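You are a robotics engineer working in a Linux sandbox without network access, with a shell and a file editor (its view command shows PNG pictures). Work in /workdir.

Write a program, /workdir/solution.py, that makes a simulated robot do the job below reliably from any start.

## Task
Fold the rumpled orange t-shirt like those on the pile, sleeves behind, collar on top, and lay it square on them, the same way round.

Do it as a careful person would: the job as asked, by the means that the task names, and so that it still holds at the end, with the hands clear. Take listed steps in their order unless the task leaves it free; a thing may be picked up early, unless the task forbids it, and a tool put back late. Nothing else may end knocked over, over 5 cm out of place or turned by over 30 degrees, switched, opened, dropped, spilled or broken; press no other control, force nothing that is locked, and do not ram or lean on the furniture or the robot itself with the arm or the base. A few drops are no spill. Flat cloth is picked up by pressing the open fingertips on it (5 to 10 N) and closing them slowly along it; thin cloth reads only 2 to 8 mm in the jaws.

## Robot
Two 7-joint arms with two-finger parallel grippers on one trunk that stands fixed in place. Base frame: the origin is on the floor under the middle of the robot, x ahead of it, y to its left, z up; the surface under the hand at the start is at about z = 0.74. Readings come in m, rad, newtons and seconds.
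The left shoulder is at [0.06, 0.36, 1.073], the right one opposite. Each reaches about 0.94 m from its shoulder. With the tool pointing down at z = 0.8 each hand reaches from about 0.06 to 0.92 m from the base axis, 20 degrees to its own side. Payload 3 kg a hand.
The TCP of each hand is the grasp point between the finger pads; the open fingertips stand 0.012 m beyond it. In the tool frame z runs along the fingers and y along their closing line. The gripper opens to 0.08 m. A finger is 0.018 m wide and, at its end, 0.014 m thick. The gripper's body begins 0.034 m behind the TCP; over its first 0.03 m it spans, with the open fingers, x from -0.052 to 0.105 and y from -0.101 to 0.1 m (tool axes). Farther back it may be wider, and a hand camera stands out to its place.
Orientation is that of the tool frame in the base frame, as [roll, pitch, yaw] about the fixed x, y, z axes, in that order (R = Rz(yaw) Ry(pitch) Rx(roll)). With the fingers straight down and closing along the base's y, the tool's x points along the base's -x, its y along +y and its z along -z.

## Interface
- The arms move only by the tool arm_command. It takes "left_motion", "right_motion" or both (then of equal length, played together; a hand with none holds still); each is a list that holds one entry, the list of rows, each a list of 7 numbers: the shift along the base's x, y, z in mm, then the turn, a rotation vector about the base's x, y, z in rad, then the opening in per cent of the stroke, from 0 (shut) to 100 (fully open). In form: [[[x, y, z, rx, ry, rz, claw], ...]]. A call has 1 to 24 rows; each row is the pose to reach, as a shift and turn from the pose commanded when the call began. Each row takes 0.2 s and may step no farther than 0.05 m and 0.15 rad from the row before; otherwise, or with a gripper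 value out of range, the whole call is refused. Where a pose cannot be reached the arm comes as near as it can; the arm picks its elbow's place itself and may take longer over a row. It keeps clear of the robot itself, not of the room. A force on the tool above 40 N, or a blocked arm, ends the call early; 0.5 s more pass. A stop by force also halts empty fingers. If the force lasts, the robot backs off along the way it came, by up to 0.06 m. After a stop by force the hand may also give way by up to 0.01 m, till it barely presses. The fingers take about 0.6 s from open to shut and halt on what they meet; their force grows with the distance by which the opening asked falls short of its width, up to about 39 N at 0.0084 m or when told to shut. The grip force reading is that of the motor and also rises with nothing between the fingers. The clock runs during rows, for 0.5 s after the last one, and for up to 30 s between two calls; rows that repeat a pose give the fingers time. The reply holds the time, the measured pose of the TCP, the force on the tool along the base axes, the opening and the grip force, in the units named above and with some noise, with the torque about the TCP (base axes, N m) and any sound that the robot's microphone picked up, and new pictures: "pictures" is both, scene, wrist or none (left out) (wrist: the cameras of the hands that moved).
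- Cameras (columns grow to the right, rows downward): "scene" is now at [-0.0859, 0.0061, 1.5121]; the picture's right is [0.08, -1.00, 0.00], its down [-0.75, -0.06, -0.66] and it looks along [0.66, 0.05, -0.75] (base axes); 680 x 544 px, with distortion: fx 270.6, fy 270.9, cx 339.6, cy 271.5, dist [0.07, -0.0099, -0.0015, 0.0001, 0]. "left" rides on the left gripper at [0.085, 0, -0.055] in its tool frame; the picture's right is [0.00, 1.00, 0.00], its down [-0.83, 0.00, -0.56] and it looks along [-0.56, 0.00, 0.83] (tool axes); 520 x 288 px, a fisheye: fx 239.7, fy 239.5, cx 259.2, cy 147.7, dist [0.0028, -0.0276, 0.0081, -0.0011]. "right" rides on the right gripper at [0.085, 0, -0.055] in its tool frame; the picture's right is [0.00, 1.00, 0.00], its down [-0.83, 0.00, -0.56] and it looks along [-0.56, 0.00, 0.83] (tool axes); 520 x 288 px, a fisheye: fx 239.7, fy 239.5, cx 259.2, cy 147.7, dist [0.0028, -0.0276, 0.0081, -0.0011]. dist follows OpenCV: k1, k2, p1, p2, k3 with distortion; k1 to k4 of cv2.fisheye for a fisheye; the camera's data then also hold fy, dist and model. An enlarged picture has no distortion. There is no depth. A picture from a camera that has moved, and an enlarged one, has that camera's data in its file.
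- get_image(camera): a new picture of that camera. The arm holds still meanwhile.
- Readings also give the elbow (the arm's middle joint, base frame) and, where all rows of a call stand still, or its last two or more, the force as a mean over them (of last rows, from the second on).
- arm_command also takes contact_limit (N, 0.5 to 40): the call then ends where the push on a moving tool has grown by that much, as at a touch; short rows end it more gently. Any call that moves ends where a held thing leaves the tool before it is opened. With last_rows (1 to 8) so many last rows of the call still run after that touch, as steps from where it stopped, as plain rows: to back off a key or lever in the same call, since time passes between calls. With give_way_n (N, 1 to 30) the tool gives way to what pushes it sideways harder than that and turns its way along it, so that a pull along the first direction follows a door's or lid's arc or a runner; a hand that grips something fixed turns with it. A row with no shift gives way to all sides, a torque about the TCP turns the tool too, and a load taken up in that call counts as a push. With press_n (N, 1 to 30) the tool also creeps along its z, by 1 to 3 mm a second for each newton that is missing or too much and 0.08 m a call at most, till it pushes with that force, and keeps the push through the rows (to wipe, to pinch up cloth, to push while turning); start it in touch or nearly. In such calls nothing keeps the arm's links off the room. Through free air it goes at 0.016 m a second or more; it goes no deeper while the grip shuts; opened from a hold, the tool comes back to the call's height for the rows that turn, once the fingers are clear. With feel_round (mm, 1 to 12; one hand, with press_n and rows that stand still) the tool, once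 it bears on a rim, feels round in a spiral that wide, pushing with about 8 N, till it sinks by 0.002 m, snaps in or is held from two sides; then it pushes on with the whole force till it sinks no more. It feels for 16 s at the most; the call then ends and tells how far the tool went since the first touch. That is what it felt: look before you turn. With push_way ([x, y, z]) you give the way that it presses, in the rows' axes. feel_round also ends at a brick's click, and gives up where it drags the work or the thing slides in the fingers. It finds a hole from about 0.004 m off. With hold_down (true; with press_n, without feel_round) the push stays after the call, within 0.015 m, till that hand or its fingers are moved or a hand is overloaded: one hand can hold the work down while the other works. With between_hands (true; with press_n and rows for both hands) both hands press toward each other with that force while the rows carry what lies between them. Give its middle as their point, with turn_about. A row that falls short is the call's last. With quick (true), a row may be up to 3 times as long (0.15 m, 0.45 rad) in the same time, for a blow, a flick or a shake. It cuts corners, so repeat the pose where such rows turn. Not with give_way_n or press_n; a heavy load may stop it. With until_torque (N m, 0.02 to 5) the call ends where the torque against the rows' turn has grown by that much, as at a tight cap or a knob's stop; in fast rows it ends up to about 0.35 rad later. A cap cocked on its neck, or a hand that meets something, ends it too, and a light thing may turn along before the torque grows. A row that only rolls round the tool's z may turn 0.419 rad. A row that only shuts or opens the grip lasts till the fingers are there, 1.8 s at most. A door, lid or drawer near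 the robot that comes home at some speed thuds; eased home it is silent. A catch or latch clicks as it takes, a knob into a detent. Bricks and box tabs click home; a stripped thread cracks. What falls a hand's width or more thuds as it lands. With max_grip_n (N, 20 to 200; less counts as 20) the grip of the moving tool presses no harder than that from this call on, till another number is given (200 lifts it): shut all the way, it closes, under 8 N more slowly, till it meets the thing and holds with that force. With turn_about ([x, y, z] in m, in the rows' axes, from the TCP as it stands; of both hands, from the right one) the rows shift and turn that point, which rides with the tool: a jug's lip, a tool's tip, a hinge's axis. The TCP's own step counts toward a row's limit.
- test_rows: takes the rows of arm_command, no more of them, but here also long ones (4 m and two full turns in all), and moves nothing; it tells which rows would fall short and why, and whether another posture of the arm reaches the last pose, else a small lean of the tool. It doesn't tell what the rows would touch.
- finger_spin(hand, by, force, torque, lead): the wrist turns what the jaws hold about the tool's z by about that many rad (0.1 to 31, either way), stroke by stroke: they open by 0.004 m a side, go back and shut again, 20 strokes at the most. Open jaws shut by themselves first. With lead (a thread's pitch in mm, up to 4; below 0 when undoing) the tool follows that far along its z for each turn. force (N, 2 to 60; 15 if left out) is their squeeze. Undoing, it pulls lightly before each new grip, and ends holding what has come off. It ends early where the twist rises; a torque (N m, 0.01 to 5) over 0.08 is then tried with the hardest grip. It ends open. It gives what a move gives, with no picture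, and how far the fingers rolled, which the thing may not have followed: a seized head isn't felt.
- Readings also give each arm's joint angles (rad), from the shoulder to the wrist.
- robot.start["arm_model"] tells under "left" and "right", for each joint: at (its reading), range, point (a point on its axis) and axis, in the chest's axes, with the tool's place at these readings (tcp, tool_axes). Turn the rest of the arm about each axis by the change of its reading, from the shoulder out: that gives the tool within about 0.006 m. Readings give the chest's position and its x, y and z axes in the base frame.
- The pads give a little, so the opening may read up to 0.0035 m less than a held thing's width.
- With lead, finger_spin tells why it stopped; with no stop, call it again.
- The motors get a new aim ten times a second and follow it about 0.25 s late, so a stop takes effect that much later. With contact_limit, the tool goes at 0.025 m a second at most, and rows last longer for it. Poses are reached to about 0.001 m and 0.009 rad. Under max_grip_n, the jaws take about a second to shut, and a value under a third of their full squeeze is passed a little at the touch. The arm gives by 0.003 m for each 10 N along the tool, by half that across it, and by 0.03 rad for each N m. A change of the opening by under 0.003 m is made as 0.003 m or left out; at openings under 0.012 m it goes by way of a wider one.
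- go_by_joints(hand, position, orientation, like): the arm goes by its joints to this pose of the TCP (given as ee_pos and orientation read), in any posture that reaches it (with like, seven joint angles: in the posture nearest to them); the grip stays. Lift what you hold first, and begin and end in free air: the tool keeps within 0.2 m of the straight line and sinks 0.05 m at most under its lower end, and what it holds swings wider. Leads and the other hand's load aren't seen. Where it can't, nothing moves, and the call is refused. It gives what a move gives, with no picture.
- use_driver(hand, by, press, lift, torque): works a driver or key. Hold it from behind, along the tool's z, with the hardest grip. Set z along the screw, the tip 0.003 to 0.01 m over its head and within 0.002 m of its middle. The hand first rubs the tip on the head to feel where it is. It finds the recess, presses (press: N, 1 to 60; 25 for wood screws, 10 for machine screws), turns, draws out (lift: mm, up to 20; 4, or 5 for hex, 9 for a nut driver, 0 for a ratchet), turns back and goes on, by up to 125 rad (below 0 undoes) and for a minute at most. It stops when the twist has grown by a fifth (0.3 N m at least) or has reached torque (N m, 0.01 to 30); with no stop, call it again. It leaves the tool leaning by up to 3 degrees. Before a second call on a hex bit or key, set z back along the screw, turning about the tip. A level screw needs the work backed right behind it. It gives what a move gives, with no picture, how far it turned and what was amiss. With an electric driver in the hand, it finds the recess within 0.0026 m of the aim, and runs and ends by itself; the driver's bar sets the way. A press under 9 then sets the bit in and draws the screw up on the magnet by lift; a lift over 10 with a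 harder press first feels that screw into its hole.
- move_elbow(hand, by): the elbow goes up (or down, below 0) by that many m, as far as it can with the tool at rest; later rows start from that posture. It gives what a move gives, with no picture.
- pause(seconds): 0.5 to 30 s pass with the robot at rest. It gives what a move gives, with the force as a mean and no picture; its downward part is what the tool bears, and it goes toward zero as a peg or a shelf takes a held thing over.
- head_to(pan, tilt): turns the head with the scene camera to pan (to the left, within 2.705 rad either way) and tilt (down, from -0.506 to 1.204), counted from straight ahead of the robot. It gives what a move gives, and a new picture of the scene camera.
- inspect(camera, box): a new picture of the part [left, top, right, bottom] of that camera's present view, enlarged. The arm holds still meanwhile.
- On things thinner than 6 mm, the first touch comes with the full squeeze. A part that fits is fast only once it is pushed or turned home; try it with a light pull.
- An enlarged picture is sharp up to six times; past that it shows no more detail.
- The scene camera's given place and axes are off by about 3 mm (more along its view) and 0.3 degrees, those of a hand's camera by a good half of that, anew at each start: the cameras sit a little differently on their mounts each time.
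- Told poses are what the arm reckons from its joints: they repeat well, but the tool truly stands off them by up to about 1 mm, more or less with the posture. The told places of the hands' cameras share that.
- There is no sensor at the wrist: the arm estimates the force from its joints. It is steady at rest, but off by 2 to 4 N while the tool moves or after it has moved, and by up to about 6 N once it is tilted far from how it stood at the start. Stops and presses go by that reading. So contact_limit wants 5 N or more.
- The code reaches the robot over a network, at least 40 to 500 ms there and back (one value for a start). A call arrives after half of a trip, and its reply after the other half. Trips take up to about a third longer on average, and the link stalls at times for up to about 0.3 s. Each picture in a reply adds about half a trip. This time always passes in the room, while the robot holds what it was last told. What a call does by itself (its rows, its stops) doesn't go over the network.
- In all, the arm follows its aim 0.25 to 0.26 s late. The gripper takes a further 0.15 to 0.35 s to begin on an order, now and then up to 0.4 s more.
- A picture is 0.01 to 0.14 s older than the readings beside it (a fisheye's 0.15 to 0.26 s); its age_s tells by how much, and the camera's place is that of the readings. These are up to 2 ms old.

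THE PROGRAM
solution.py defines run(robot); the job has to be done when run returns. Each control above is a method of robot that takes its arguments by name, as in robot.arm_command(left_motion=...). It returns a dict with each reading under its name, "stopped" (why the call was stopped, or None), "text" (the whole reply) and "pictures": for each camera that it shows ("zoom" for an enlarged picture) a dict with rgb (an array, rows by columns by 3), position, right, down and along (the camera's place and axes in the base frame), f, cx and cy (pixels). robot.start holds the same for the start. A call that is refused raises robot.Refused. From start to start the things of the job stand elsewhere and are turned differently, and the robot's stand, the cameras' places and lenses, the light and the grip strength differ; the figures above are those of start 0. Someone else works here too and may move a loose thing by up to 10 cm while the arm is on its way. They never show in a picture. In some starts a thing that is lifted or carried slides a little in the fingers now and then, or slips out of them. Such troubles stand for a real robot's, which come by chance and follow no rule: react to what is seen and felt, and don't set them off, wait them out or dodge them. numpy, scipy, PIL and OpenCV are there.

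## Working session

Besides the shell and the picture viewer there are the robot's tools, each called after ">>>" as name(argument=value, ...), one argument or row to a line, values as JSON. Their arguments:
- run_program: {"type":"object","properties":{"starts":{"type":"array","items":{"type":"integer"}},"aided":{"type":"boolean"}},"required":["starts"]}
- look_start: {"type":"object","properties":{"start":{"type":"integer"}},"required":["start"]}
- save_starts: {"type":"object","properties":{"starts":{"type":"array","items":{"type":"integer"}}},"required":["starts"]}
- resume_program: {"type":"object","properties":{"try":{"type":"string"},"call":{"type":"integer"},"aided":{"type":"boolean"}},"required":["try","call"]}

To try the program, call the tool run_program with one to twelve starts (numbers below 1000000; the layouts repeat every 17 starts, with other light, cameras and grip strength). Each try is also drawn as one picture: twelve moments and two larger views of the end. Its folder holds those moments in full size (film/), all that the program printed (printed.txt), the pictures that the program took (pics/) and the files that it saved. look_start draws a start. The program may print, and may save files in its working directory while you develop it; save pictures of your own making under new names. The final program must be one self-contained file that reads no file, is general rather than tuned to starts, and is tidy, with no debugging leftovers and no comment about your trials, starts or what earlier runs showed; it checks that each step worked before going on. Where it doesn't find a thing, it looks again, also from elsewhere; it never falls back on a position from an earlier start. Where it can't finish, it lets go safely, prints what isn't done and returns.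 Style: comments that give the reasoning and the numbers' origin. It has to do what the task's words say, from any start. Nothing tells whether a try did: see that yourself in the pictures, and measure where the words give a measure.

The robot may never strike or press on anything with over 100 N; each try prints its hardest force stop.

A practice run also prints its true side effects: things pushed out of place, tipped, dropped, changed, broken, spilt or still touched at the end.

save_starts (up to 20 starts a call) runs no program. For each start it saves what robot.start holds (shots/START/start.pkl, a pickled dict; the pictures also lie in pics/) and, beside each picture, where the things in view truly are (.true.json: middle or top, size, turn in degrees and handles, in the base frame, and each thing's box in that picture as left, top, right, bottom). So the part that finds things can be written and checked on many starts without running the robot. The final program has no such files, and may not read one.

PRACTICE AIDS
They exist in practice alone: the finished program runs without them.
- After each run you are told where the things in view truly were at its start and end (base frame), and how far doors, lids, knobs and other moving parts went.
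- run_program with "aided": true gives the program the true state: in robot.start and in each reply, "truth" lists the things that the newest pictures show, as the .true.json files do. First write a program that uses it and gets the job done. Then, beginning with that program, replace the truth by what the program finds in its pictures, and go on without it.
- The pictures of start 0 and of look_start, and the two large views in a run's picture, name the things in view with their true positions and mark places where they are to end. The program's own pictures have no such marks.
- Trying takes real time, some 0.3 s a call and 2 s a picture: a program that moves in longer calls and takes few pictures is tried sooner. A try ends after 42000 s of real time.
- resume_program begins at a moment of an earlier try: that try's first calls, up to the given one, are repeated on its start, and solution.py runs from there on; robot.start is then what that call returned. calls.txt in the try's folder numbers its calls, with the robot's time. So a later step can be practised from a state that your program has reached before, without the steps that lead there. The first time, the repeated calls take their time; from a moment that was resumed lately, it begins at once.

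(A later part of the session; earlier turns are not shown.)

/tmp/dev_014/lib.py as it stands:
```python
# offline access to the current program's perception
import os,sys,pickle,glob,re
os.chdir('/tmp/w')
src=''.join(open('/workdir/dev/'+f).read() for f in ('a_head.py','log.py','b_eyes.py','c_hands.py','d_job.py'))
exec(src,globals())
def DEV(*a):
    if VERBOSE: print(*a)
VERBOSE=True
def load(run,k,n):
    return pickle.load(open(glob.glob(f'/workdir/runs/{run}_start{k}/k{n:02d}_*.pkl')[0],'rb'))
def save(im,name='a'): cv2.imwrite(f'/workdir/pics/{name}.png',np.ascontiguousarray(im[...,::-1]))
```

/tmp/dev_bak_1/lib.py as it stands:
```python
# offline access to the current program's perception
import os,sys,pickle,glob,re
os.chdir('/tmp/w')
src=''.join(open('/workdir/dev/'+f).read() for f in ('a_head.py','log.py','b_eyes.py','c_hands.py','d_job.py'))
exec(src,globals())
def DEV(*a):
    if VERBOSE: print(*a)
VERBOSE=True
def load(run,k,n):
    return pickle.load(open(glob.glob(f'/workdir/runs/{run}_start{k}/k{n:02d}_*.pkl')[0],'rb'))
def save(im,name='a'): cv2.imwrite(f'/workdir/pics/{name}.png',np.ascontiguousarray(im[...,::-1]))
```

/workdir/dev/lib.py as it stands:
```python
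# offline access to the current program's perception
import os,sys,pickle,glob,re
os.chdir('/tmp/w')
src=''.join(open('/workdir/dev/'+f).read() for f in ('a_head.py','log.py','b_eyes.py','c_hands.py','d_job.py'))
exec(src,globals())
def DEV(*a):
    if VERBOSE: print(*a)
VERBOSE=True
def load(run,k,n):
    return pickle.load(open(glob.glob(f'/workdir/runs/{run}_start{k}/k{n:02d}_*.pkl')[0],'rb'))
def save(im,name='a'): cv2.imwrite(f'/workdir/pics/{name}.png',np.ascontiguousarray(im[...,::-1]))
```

View /workdir/pics/a.png

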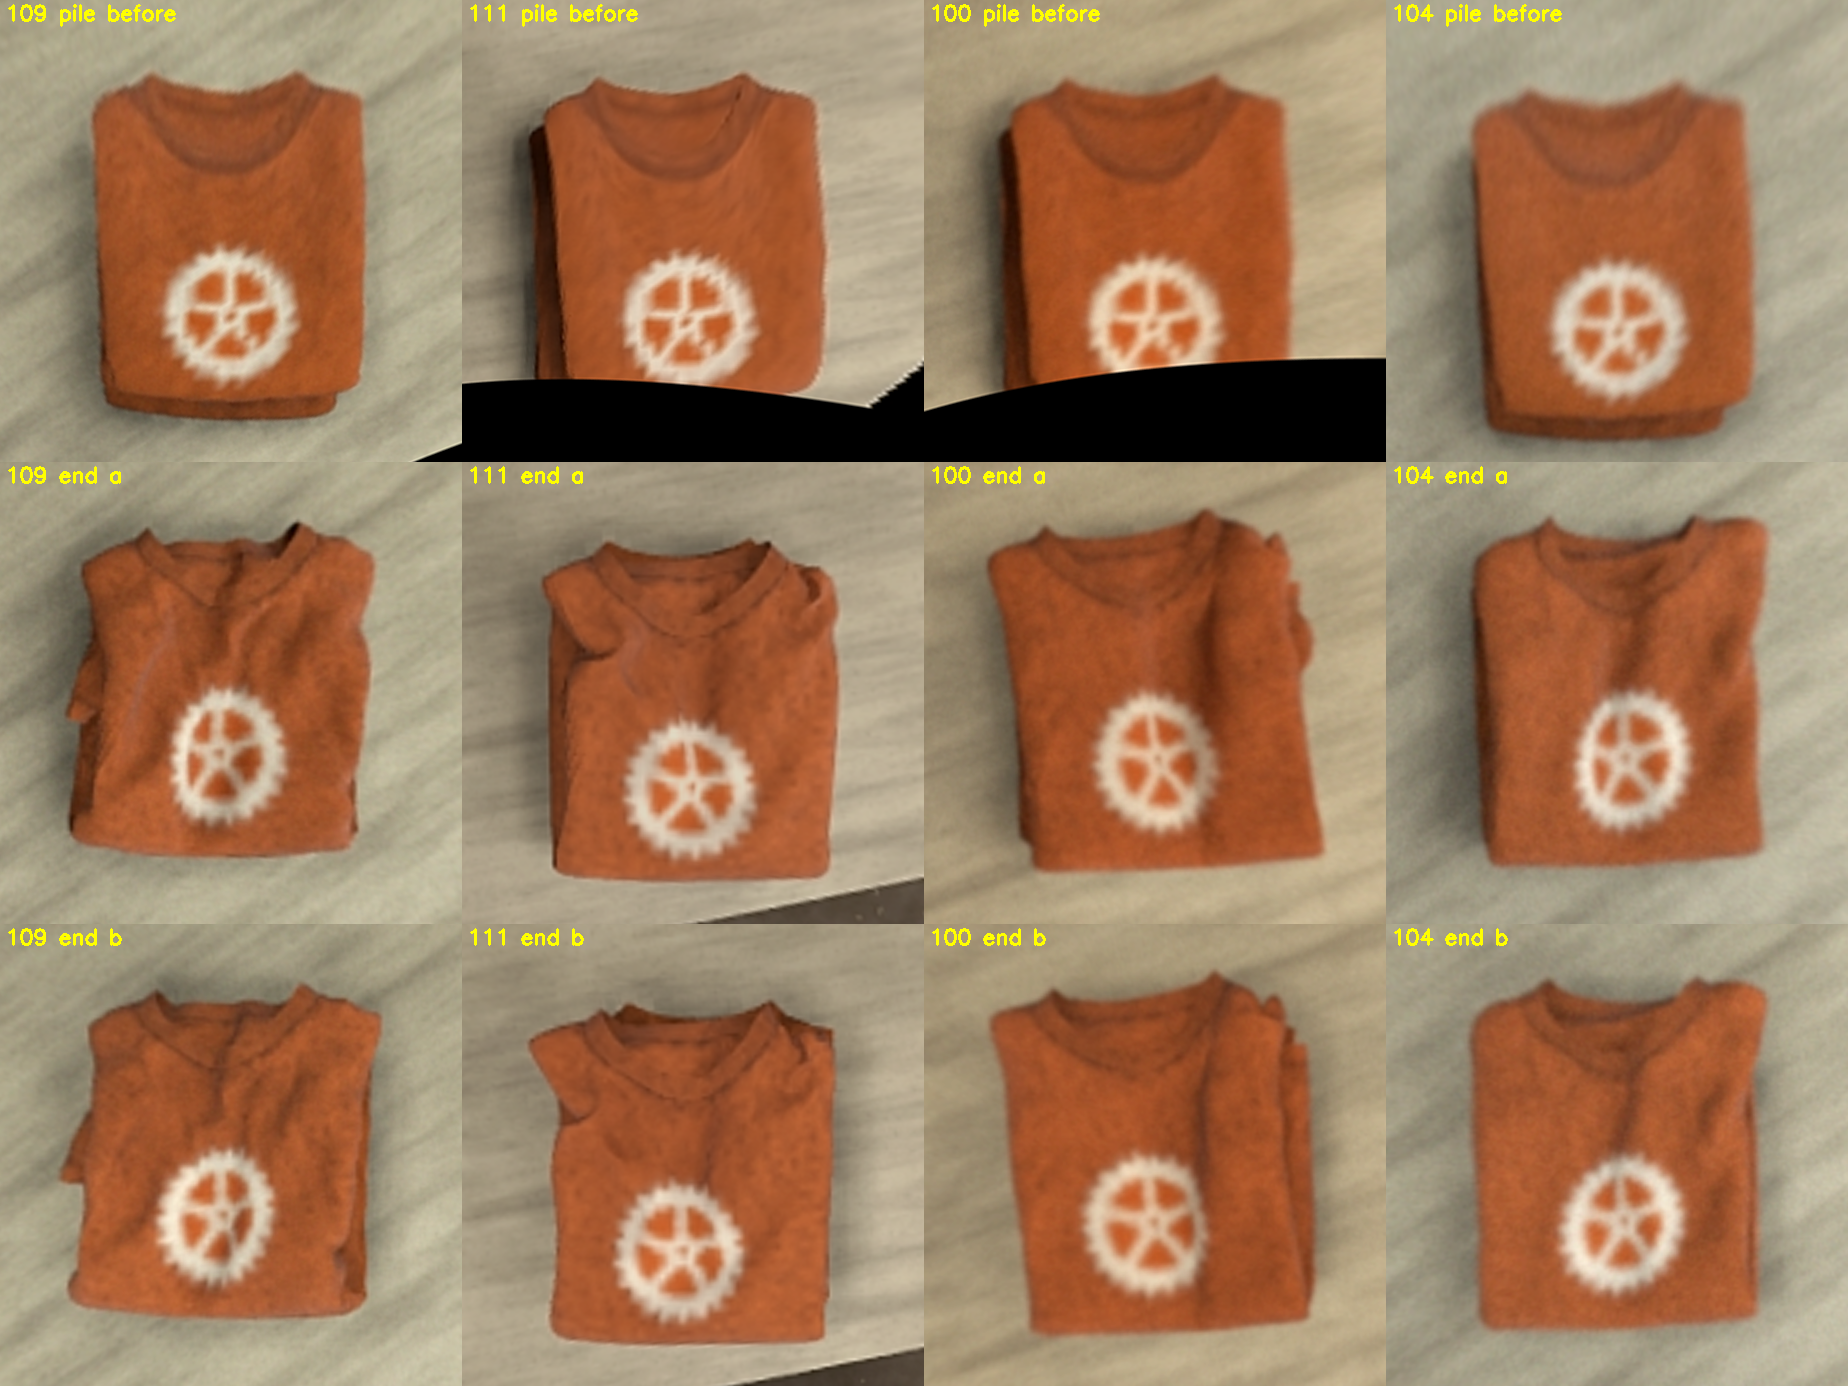

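View /workdir/pics/b.png

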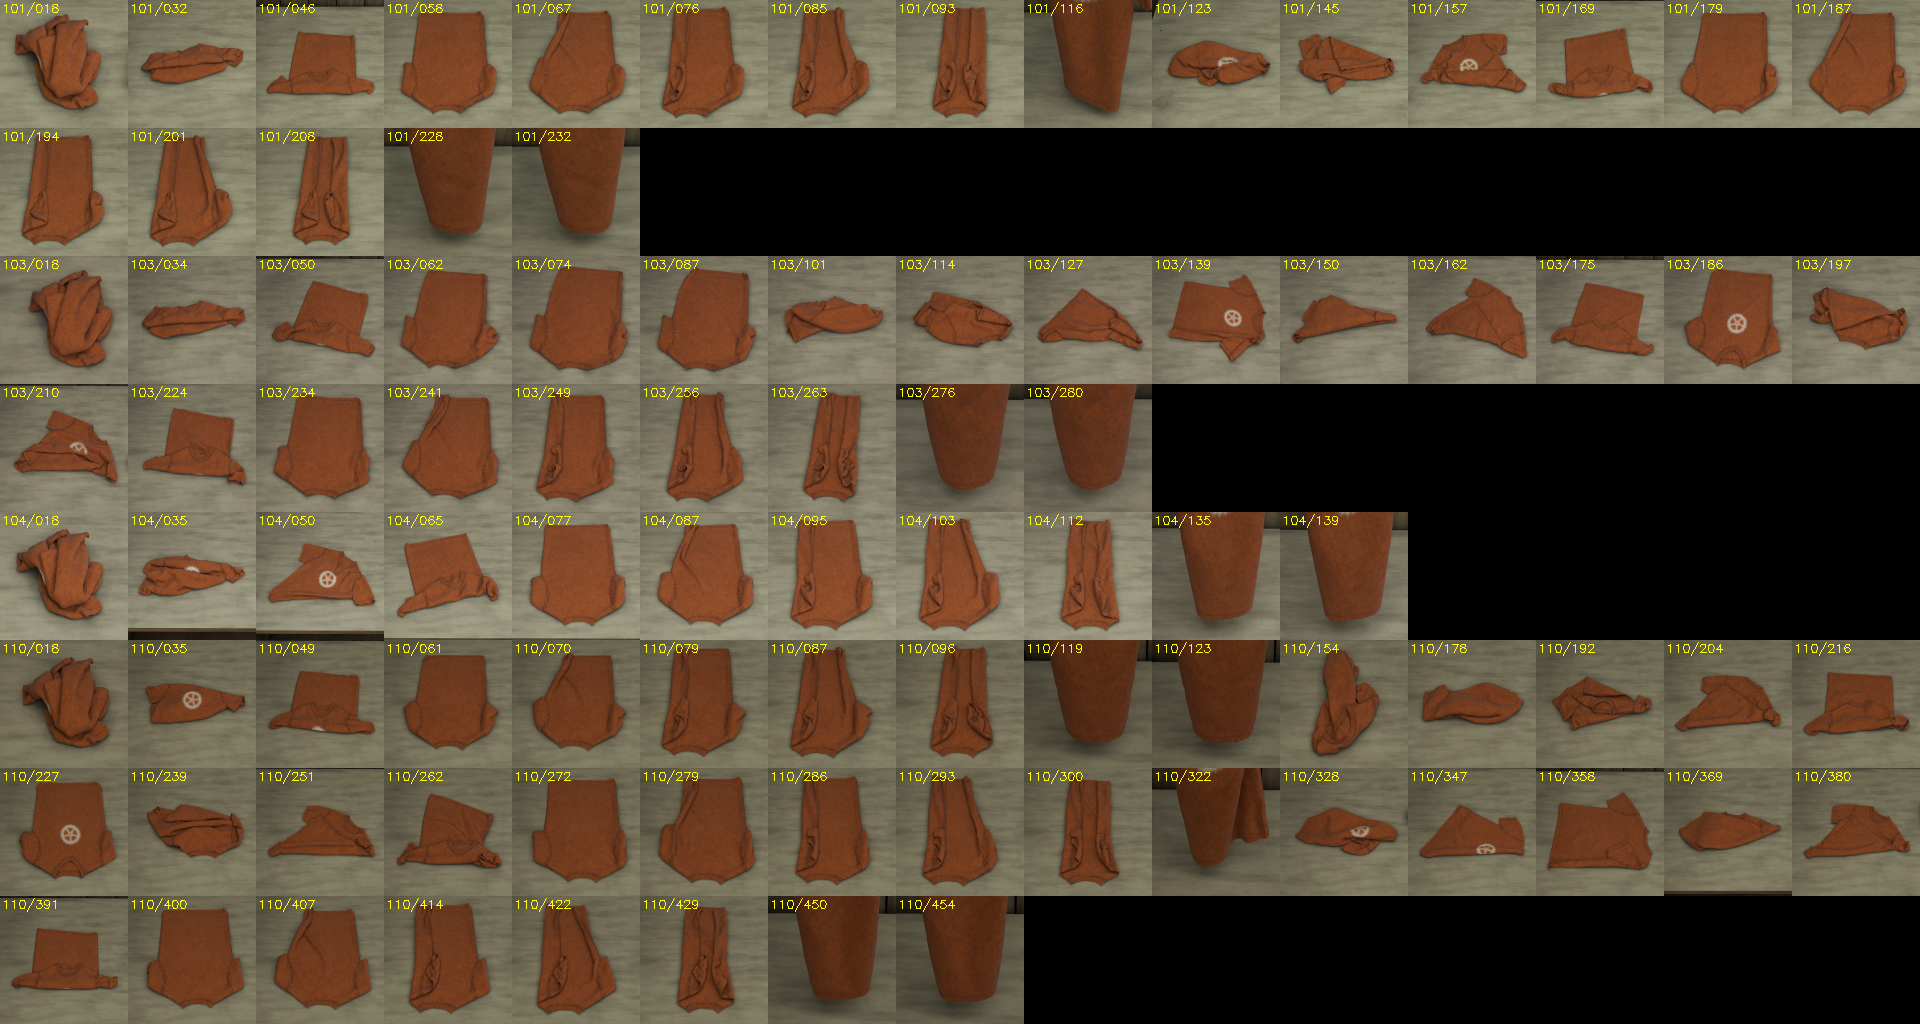

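>>> run_program(
  starts=[112,113,114,115,116,117,118,119,120,121,122,123],
  aided=false,
)

```text
start 112: the program ran to its end; ended at 277 s after 135 calls; force stops 0; side effects: none; picture: runs/041_start112/film.png
truly, at the start (base frame, m): orange t-shirt middle [0.588, -0.052, 0.768], its own corners (two of the hem, then the upper outer ends) [[0.571, -0.115, 0.742], [0.658, -0.086, 0.742], [0.685, -0.055, 0.741], [0.506, -0.097, 0.741]], the middle of its top edge [0.607, 0.048, 0.742], 20% lying open; folded orange t-shirt middle [0.588, -0.36, 0.771], turned -113.0 degrees; folded orange t-shirt middle [0.587, -0.351, 0.75], turned -116.0 degrees
truly, at the end (base frame, m): orange t-shirt middle [0.586, -0.365, 0.794], its own corners (two of the hem, then the upper outer ends) [[0.697, -0.37, 0.793], [0.647, -0.454, 0.789], [0.619, -0.377, 0.787], [0.615, -0.281, 0.795]], the middle of its top edge [0.684, -0.402, 0.796], 27% lying open; folded orange t-shirt middle [0.59, -0.36, 0.771], turned -115.0 degrees; folded orange t-shirt middle [0.587, -0.354, 0.75], turned -116.0 degrees

start 113: the program ran to its end; ended at 301 s after 140 calls; force stops 0; side effects: none; picture: runs/041_start113/film.png
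truly, at the start (base frame, m): orange t-shirt middle [0.589, -0.115, 0.768], its own corners (two of the hem, then the upper outer ends) [[0.582, -0.18, 0.742], [0.663, -0.137, 0.742], [0.685, -0.103, 0.741], [0.515, -0.171, 0.741]], the middle of its top edge [0.594, -0.013, 0.742], 20% lying open; folded orange t-shirt middle [0.639, -0.433, 0.771], turned -84.0 degrees; folded orange t-shirt middle [0.639, -0.426, 0.75], turned -86.0 degrees
truly, at the end (base frame, m): orange t-shirt middle [0.626, -0.434, 0.794], its own corners (two of the hem, then the upper outer ends) [[0.712, -0.408, 0.79], [0.707, -0.465, 0.79], [0.657, -0.515, 0.795], [0.639, -0.351, 0.798]], the middle of its top edge [0.733, -0.432, 0.783], 27% lying open; folded orange t-shirt middle [0.641, -0.435, 0.771], turned -86.0 degrees; folded orange t-shirt middle [0.641, -0.431, 0.75], turned -87.0 degrees

start 114: the program ran to its end; ended at 620 s after 249 calls; force stops 0; side effects: none; picture: runs/041_start114/film.png
truly, at the start (base frame, m): orange t-shirt middle [0.605, 0.096, 0.768], its own corners (two of the hem, then the upper outer ends) [[0.575, 0.038, 0.742], [0.666, 0.048, 0.742], [0.699, 0.073, 0.741], [0.516, 0.069, 0.741]], the middle of its top edge [0.645, 0.19, 0.742], 20% lying open; folded orange t-shirt middle [0.525, -0.298, 0.771], turned -93.0 degrees; folded orange t-shirt middle [0.523, -0.298, 0.75], turned -96.0 degrees
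truly, at the end (base frame, m): orange t-shirt middle [0.516, -0.305, 0.795], its own corners (two of the hem, then the upper outer ends) [[0.623, -0.301, 0.797], [0.618, -0.336, 0.793], [0.502, -0.373, 0.794], [0.524, -0.23, 0.789]], the middle of its top edge [0.612, -0.32, 0.798], 26% lying open; folded orange t-shirt middle [0.525, -0.297, 0.771], turned -96.0 degrees; folded orange t-shirt middle [0.522, -0.299, 0.75], turned -96.0 degrees
Starting anew: a side of the strip has swung open

start 115: the program ran to its end; ended at 232 s after 116 calls; force stops 0; side effects: none; picture: runs/041_start115/film.png
truly, at the start (base frame, m): orange t-shirt middle [0.55, 0.084, 0.768], its own corners (two of the hem, then the upper outer ends) [[0.526, 0.023, 0.742], [0.616, 0.044, 0.742], [0.646, 0.071, 0.741], [0.464, 0.048, 0.741]], the middle of its top edge [0.58, 0.182, 0.742], 20% lying open; folded orange t-shirt middle [0.496, -0.285, 0.771], turned -78.0 degrees; folded orange t-shirt middle [0.495, -0.275, 0.75], turned -81.0 degrees
truly, at the end (base frame, m): orange t-shirt middle [0.476, -0.289, 0.795], its own corners (two of the hem, then the upper outer ends) [[0.561, -0.256, 0.798], [0.542, -0.265, 0.797], [0.522, -0.329, 0.798], [0.463, -0.191, 0.782]], the middle of its top edge [0.577, -0.261, 0.793], 26% lying open; folded orange t-shirt middle [0.494, -0.29, 0.771], turned -76.0 degrees; folded orange t-shirt middle [0.494, -0.284, 0.75], turned -77.0 degrees

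start 116: the program ran to its end; ended at 329 s after 152 calls; force stops 0; side effects: none; picture: runs/041_start116/film.png
truly, at the start (base frame, m): orange t-shirt middle [0.477, 0.05, 0.768], its own corners (two of the hem, then the upper outer ends) [[0.462, -0.014, 0.742], [0.548, 0.018, 0.742], [0.574, 0.05, 0.741], [0.397, 0.002, 0.741]], the middle of its top edge [0.493, 0.15, 0.742], 20% lying open; folded orange t-shirt middle [0.458, -0.356, 0.771], turned -115.0 degrees; folded orange t-shirt middle [0.456, -0.347, 0.75], turned -117.0 degrees
truly, at the end (base frame, m): orange t-shirt middle [0.457, -0.355, 0.795], its own corners (two of the hem, then the upper outer ends) [[0.534, -0.383, 0.791], [0.512, -0.413, 0.792], [0.45, -0.46, 0.793], [0.514, -0.29, 0.792]], the middle of its top edge [0.564, -0.39, 0.785], 28% lying open; folded orange t-shirt middle [0.459, -0.355, 0.771], turned -117.0 degrees; folded orange t-shirt middle [0.456, -0.349, 0.75], turned -118.0 degrees

start 117: the program ran to its end; ended at 298 s after 123 calls; force stops 0; side effects: none; picture: runs/041_start117/film.png
truly, at the start (base frame, m): orange t-shirt middle [0.516, 0.04, 0.768], its own corners (two of the hem, then the upper outer ends) [[0.519, -0.025, 0.742], [0.593, 0.029, 0.742], [0.609, 0.067, 0.741], [0.452, -0.028, 0.741]], the middle of its top edge [0.504, 0.141, 0.742], 20% lying open; folded orange t-shirt middle [0.497, -0.406, 0.771], turned -109.0 degrees; folded orange t-shirt middle [0.495, -0.4, 0.75], turned -111.0 degrees
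truly, at the end (base frame, m): orange t-shirt middle [0.484, -0.407, 0.794], its own corners (two of the hem, then the upper outer ends) [[0.572, -0.42, 0.791], [0.556, -0.454, 0.791], [0.505, -0.472, 0.791], [0.519, -0.344, 0.79]], the middle of its top edge [0.584, -0.437, 0.786], 27% lying open; folded orange t-shirt middle [0.499, -0.409, 0.771], turned -110.0 degrees; folded orange t-shirt middle [0.496, -0.406, 0.75], turned -112.0 degrees

start 118: the program ran to its end; ended at 240 s after 119 calls; force stops 0; side effects: none; picture: runs/041_start118/film.png
truly, at the start (base frame, m): orange t-shirt middle [0.428, -0.136, 0.768], its own corners (two of the hem, then the upper outer ends) [[0.402, -0.196, 0.742], [0.492, -0.18, 0.742], [0.523, -0.154, 0.741], [0.341, -0.168, 0.741]], the middle of its top edge [0.463, -0.041, 0.742], 20% lying open; folded orange t-shirt middle [0.411, -0.428, 0.771], turned -121.0 degrees; folded orange t-shirt middle [0.409, -0.42, 0.75], turned -124.0 degrees
truly, at the end (base frame, m): orange t-shirt middle [0.397, -0.421, 0.795], its own corners (two of the hem, then the upper outer ends) [[0.478, -0.463, 0.791], [0.455, -0.505, 0.794], [0.375, -0.457, 0.8], [0.47, -0.388, 0.79]], the middle of its top edge [0.482, -0.482, 0.79], 27% lying open; folded orange t-shirt middle [0.412, -0.432, 0.771], turned -124.0 degrees; folded orange t-shirt middle [0.409, -0.425, 0.75], turned -124.0 degrees

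start 119: the program ran to its end; ended at 225 s after 116 calls; force stops 0; side effects: none; picture: runs/041_start119/film.png
truly, at the start (base frame, m): orange t-shirt middle [0.578, -0.022, 0.768], its own corners (two of the hem, then the upper outer ends) [[0.558, -0.084, 0.742], [0.646, -0.058, 0.742], [0.674, -0.029, 0.741], [0.494, -0.064, 0.741]], the middle of its top edge [0.601, 0.077, 0.742], 20% lying open; folded orange t-shirt middle [0.529, -0.428, 0.771], turned -58.0 degrees; folded orange t-shirt middle [0.525, -0.43, 0.75], turned -61.0 degrees
truly, at the end (base frame, m): orange t-shirt middle [0.52, -0.426, 0.796], its own corners (two of the hem, then the upper outer ends) [[0.577, -0.372, 0.792], [0.599, -0.425, 0.792], [0.58, -0.473, 0.797], [0.507, -0.352, 0.798]], the middle of its top edge [0.622, -0.365, 0.784], 28% lying open; folded orange t-shirt middle [0.529, -0.427, 0.771], turned -61.0 degrees; folded orange t-shirt middle [0.526, -0.431, 0.75], turned -61.0 degrees

start 120: the program ran to its end; ended at 249 s after 112 calls; force stops 0; side effects: none; picture: runs/041_start120/film.png
truly, at the start (base frame, m): orange t-shirt middle [0.414, 0.098, 0.768], its own corners (two of the hem, then the upper outer ends) [[0.387, 0.038, 0.742], [0.478, 0.054, 0.742], [0.509, 0.081, 0.741], [0.326, 0.065, 0.741]], the middle of its top edge [0.447, 0.194, 0.742], 21% lying open; folded orange t-shirt middle [0.411, -0.374, 0.771], turned -57.0 degrees
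truly, at the end (base frame, m): orange t-shirt middle [0.397, -0.379, 0.794], its own corners (two of the hem, then the upper outer ends) [[0.449, -0.309, 0.791], [0.455, -0.34, 0.792], [0.463, -0.382, 0.794], [0.352, -0.302, 0.78]], the middle of its top edge [0.487, -0.313, 0.783], 28% lying open; folded orange t-shirt middle [0.411, -0.374, 0.771], turned -57.0 degrees; folded orange t-shirt middle [0.406, -0.375, 0.75], turned -59.0 degrees

start 121: the program ran to its end; ended at 274 s after 124 calls; force stops 0; side effects: none; picture: runs/041_start121/film.png
truly, at the start (base frame, m): orange t-shirt middle [0.529, -0.112, 0.768], its own corners (two of the hem, then the upper outer ends) [[0.507, -0.173, 0.742], [0.596, -0.151, 0.742], [0.625, -0.123, 0.741], [0.444, -0.15, 0.741]], the middle of its top edge [0.557, -0.014, 0.742], 20% lying open; folded orange t-shirt middle [0.582, -0.482, 0.771], turned -120.0 degrees; folded orange t-shirt middle [0.58, -0.473, 0.75], turned -123.0 degrees
truly, at the end (base frame, m): orange t-shirt middle [0.567, -0.471, 0.793], its own corners (two of the hem, then the upper outer ends) [[0.667, -0.498, 0.791], [0.624, -0.558, 0.79], [0.527, -0.541, 0.796], [0.629, -0.431, 0.79]], the middle of its top edge [0.658, -0.523, 0.79], 29% lying open; folded orange t-shirt middle [0.584, -0.482, 0.771], turned -123.0 degrees; folded orange t-shirt middle [0.581, -0.476, 0.75], turned -124.0 degrees

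start 122: the program ran to its end; ended at 487 s after 222 calls; force stops 0; side effects: none; picture: runs/041_start122/film.png
truly, at the start (base frame, m): orange t-shirt middle [0.481, 0.085, 0.768], its own corners (two of the hem, then the upper outer ends) [[0.483, 0.02, 0.742], [0.558, 0.074, 0.742], [0.574, 0.111, 0.741], [0.416, 0.018, 0.741]], the middle of its top edge [0.47, 0.186, 0.742], 20% lying open; folded orange t-shirt middle [0.452, -0.391, 0.771], turned -104.0 degrees; folded orange t-shirt middle [0.45, -0.39, 0.75], turned -106.0 degrees
truly, at the end (base frame, m): orange t-shirt middle [0.444, -0.387, 0.796], its own corners (two of the hem, then the upper outer ends) [[0.529, -0.403, 0.792], [0.501, -0.476, 0.786], [0.476, -0.502, 0.781], [0.477, -0.348, 0.791]], the middle of its top edge [0.541, -0.413, 0.787], 26% lying open; folded orange t-shirt middle [0.45, -0.393, 0.771], turned -106.0 degrees; folded orange t-shirt middle [0.447, -0.395, 0.75], turned -107.0 degrees

start 123: the program ran to its end; ended at 245 s after 117 calls; force stops 0; side effects: none; picture: runs/041_start123/film.png
truly, at the start (base frame, m): orange t-shirt middle [0.706, 0.048, 0.768], its own corners (two of the hem, then the upper outer ends) [[0.716, -0.017, 0.742], [0.784, 0.046, 0.742], [0.796, 0.085, 0.741], [0.65, -0.026, 0.741]], the middle of its top edge [0.683, 0.147, 0.742], 20% lying open; folded orange t-shirt middle [0.706, -0.412, 0.771], turned -74.0 degrees; folded orange t-shirt middle [0.704, -0.404, 0.75], turned -76.0 degrees
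truly, at the end (base frame, m): orange t-shirt middle [0.691, -0.422, 0.797], its own corners (two of the hem, then the upper outer ends) [[0.764, -0.375, 0.799], [0.78, -0.445, 0.79], [0.76, -0.494, 0.788], [0.713, -0.352, 0.789]], the middle of its top edge [0.787, -0.365, 0.784], 27% lying open; folded orange t-shirt middle [0.703, -0.415, 0.771], turned -76.0 degrees; folded orange t-shirt middle [0.702, -0.41, 0.75], turned -77.0 degrees
```

```bash
cd /workdir; md5sum solution.py; ls runs | tail -20; cat dev/t30.py; echo ------; cat dev/t31.py; echo ------; cat dev/t32.py
```

```text
b442dccff80c7aab57feb9dde317410b  solution.py
040_start104
040_start105
040_start106
040_start107
040_start108
040_start109
040_start110
040_start111
041_start112
041_start113
041_start114
041_start115
041_start116
041_start117
041_start118
041_start119
041_start120
041_start121
041_start122
041_start123
import sys; sys.path.insert(0,'/workdir/dev')
from lib import *
import json
END={100:(.499,-.407,-110),101:(.409,-.428,-124),102:(.53,-.43,-60),103:(.411,-.374,-57),104:(.585,-.484,-123),105:(.451,-.392,-106),106:(.701,-.415,-76),107:(.587,-.51,-114),108:(.463,-.2,-98),109:(.61,-.275,-124),110:(.568,-.41,-96),111:(.461,-.437,-101)}
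def cam_of(f):
    cam={k:(np.array(v) if isinstance(v,list) else v) for k,v in json.load(open(f[:-3]+'json')).items()}
    cam['rgb']=cv2.imread(f)[...,::-1].copy(); return cam
def upright(cam,frame,z,cell,half=0.15):
    g=np.arange(half,-half,-cell); uv=np.stack(np.meshgrid(g,g),-1)
    xy=frame.place(uv); p=project(cam,np.dstack([xy,np.full(xy.shape[:2],z)])).astype(np.float32)
    return cv2.remap(cam['rgb'],p[...,0],p[...,1],cv2.INTER_CUBIC)
if __name__=='__main__':
  tiles=[]; cell=0.00065
  for k,(x,y,a) in END.items():
    fr=Frame(np.array([x,y]),math.radians(a+90))
    cams=[cam_of(f) for f in sorted(glob.glob(f'/workdir/runs/040_start{k}/pics/*_right.png'))[-2:]]
    cams.sort(key=lambda c:-fr.own(c['position'][:2])[0])
    a,b=(upright(c,fr,0.795,cell) for c in cams); n=a.shape[1]//2
    im=np.hstack([a[:,:n],b[:,n:]]).copy(); im=np.clip(im*(170/np.percentile(im[...,0],60)),0,255).astype(np.uint8)
    for m,col in((0,(0,255,0)),(.015,(0,120,255))):
        w,l=int((.0945+m)/cell),int((.1145+m)/cell); cv2.rectangle(im,(n-w,n-l),(n+w,n+l),col,1)
    cv2.putText(im,str(k),(5,20),0,0.7,(255,255,0),2); tiles.append(im)
  save(np.vstack([np.hstack(tiles[i:i+4]) for i in range(0,12,4)]))
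------
from t30 import *
import lib; lib.VERBOSE=False
NECK={100:(.604,-.428),101:(.484,-.478),102:(.623,-.372),103:(.481,-.317),104:(.67,-.545),105:(.541,-.413),106:(.781,-.386),107:(.687,-.562),108:(.548,-.21),109:(.697,-.33),110:(.676,-.409),111:(.55,-.447)}
tiles=[]
for k,(x,y,a) in END.items():
    fr=Frame(np.array([x,y]),math.radians(a+90)); c=fr.origin
    fs=sorted(glob.glob(f'/workdir/runs/040_start{k}/pics/*_right.png'))
    cams=[cam_of(f) for f in fs[-2:]]; cams.sort(key=lambda q:-fr.own(q['position'][:2])[0])
    P=[Plan(q,.79,c-.2,c+.2) for q in cams]; uv=fr.own(P[0].xy)
    s=P[0].outlines(np.where(uv[...,0]>0,P[0].orange,P[1].orange))[0]; r=fr.own(s.rim)
    chest=(abs(uv)<.073).all(-1); sh=np.nanstd([p.shading()[chest] for p in P])
    print(k,'beyond pile mm: right %+.0f left %+.0f fold %+.0f collar %+.0f'%tuple(1000*np.array([-r[:,0].min()-.0945,r[:,0].max()-.0945,-r[:,1].min()-.1145,r[:,1].max()-.1145])),'size',(np.ptp(r,axis=0)*1000).round(),'neck uv',(fr.own(np.array(NECK[k]))*1000).round(),'shading %.3f'%sh)
    im=cv2.imread(f'/workdir/runs/040_start{k}/film.png')[600:,:,::-1]
    tiles.append(cv2.resize(im,None,fx=.75,fy=.75))
save(np.vstack([np.hstack(tiles[i:i+2]) for i in range(0,12,2)]))
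------
from t30 import *
tiles=[]
for k in (109,111,100,104):
    x,y,a=END[k]; fr=Frame(np.array([x,y]),math.radians(a+90))
    fs=sorted(glob.glob(f'/workdir/runs/040_start{k}/pics/*_right.png'))
    row=[upright(cam_of(f),fr,z,0.00065) for f,z in((fs[0],.777),(fs[-2],.795),(fs[-1],.795))]
    row=[np.clip(im*(170/np.percentile(im[...,0],60)),0,255).astype(np.uint8) for im in row]
    for im,t in zip(row,('pile before','end a','end b')): cv2.putText(im,f'{k} {t}',(5,20),0,0.7,(255,255,0),2)
    tiles.append(np.vstack(row))
save(np.hstack(tiles))
rows=[]; N=128
for k in (101,103,104,110):
    t=[]
    for f in sorted(glob.glob(f'/workdir/runs/040_start{k}/pics/*_zoom.png'))[1:]:
        im=cv2.resize(cv2.imread(f)[...,::-1],(N,N),interpolation=cv2.INTER_AREA).copy(); cv2.putText(im,f'{k}/{os.path.basename(f)[:3]}',(2,12),0,0.4,(255,255,0),1); t.append(im)
    while len(t)%15: t.append(t[0]*0)
    rows+=[np.hstack(t[i:i+15]) for i in range(0,len(t),15)]
save(np.vstack(rows),'b')
```

```bash
cd /workdir/dev
sed -e 's/^END=.*/END={112:(.59,-.36,-115),113:(.641,-.435,-86),114:(.525,-.297,-96),115:(.494,-.29,-76),116:(.459,-.355,-117),117:(.499,-.409,-110),118:(.412,-.432,-124),119:(.529,-.427,-61),120:(.411,-.374,-57),121:(.584,-.482,-123),122:(.45,-.393,-106),123:(.703,-.415,-76)}/' -e 's/040_start/041_start/g' t30.py > t33.py
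sed -e 's/from t30/from t33/' -e 's/^NECK=.*/NECK={112:(.684,-.402),113:(.733,-.432),114:(.612,-.32),115:(.577,-.261),116:(.564,-.39),117:(.584,-.437),118:(.482,-.482),119:(.622,-.365),120:(.487,-.313),121:(.658,-.523),122:(.541,-.413),123:(.787,-.365)}/' -e 's/040_start/041_start/g' -e "s/^save(\(.*\))$/save(\1,'b')/" t31.py > t34.py
python t33.py && python t34.py; grep -n "def save" -A5 lib.py; ls -la pics/a.png pics/b.png
for k in $(seq 112 123); do echo "== $k"; tail -n 8 ../runs/041_start$k/printed.txt; done
```

```text
112 beyond pile mm: right +9 left -0 fold -15 collar -0 size [197. 214.] neck uv [  2. 103.] shading 0.035
113 beyond pile mm: right +1 left -2 fold +9 collar -10 size [189. 229.] neck uv [-3. 92.] shading 0.037
114 beyond pile mm: right +6 left -1 fold -9 collar -11 size [194. 209.] neck uv [-14.  89.] shading 0.043
115 beyond pile mm: right +3 left +7 fold +9 collar -16 size [199. 221.] neck uv [ 8. 88.] shading 0.031
116 beyond pile mm: right +3 left +11 fold -4 collar +5 size [203. 230.] neck uv [ 16. 109.] shading 0.035
117 beyond pile mm: right +8 left -6 fold +6 collar -14 size [191. 221.] neck uv [ 3. 89.] shading 0.036
118 beyond pile mm: right -1 left +6 fold +11 collar -15 size [194. 225.] neck uv [-2. 86.] shading 0.036
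119 beyond pile mm: right -7 left +13 fold +1 collar +4 size [195. 235.] neck uv [  9. 111.] shading 0.039
120 beyond pile mm: right -0 left +3 fold +7 collar +3 size [192. 239.] neck uv [10. 97.] shading 0.027
121 beyond pile mm: right +7 left +6 fold +12 collar -15 size [201. 226.] neck uv [ 6. 84.] shading 0.033
122 beyond pile mm: right +12 left +0 fold -1 collar -12 size [201. 217.] neck uv [ 6. 93.] shading 0.031
123 beyond pile mm: right +5 left +13 fold +4 collar -4 size [207. 229.] neck uv [28. 94.] shading 0.028
11:def save(im,name='a'): cv2.imwrite(f'/workdir/pics/{name}.png',np.ascontiguousarray(im[...,::-1]))
== 112
== 113
== 114
Starting anew: a side of the strip has swung open
== 115
== 116
== 117
== 118
== 119
== 120
== 121
== 122
== 123ls: cannot access 'pics/a.png': No such file or directory
ls: cannot access 'pics/b.png': No such file or directory
```

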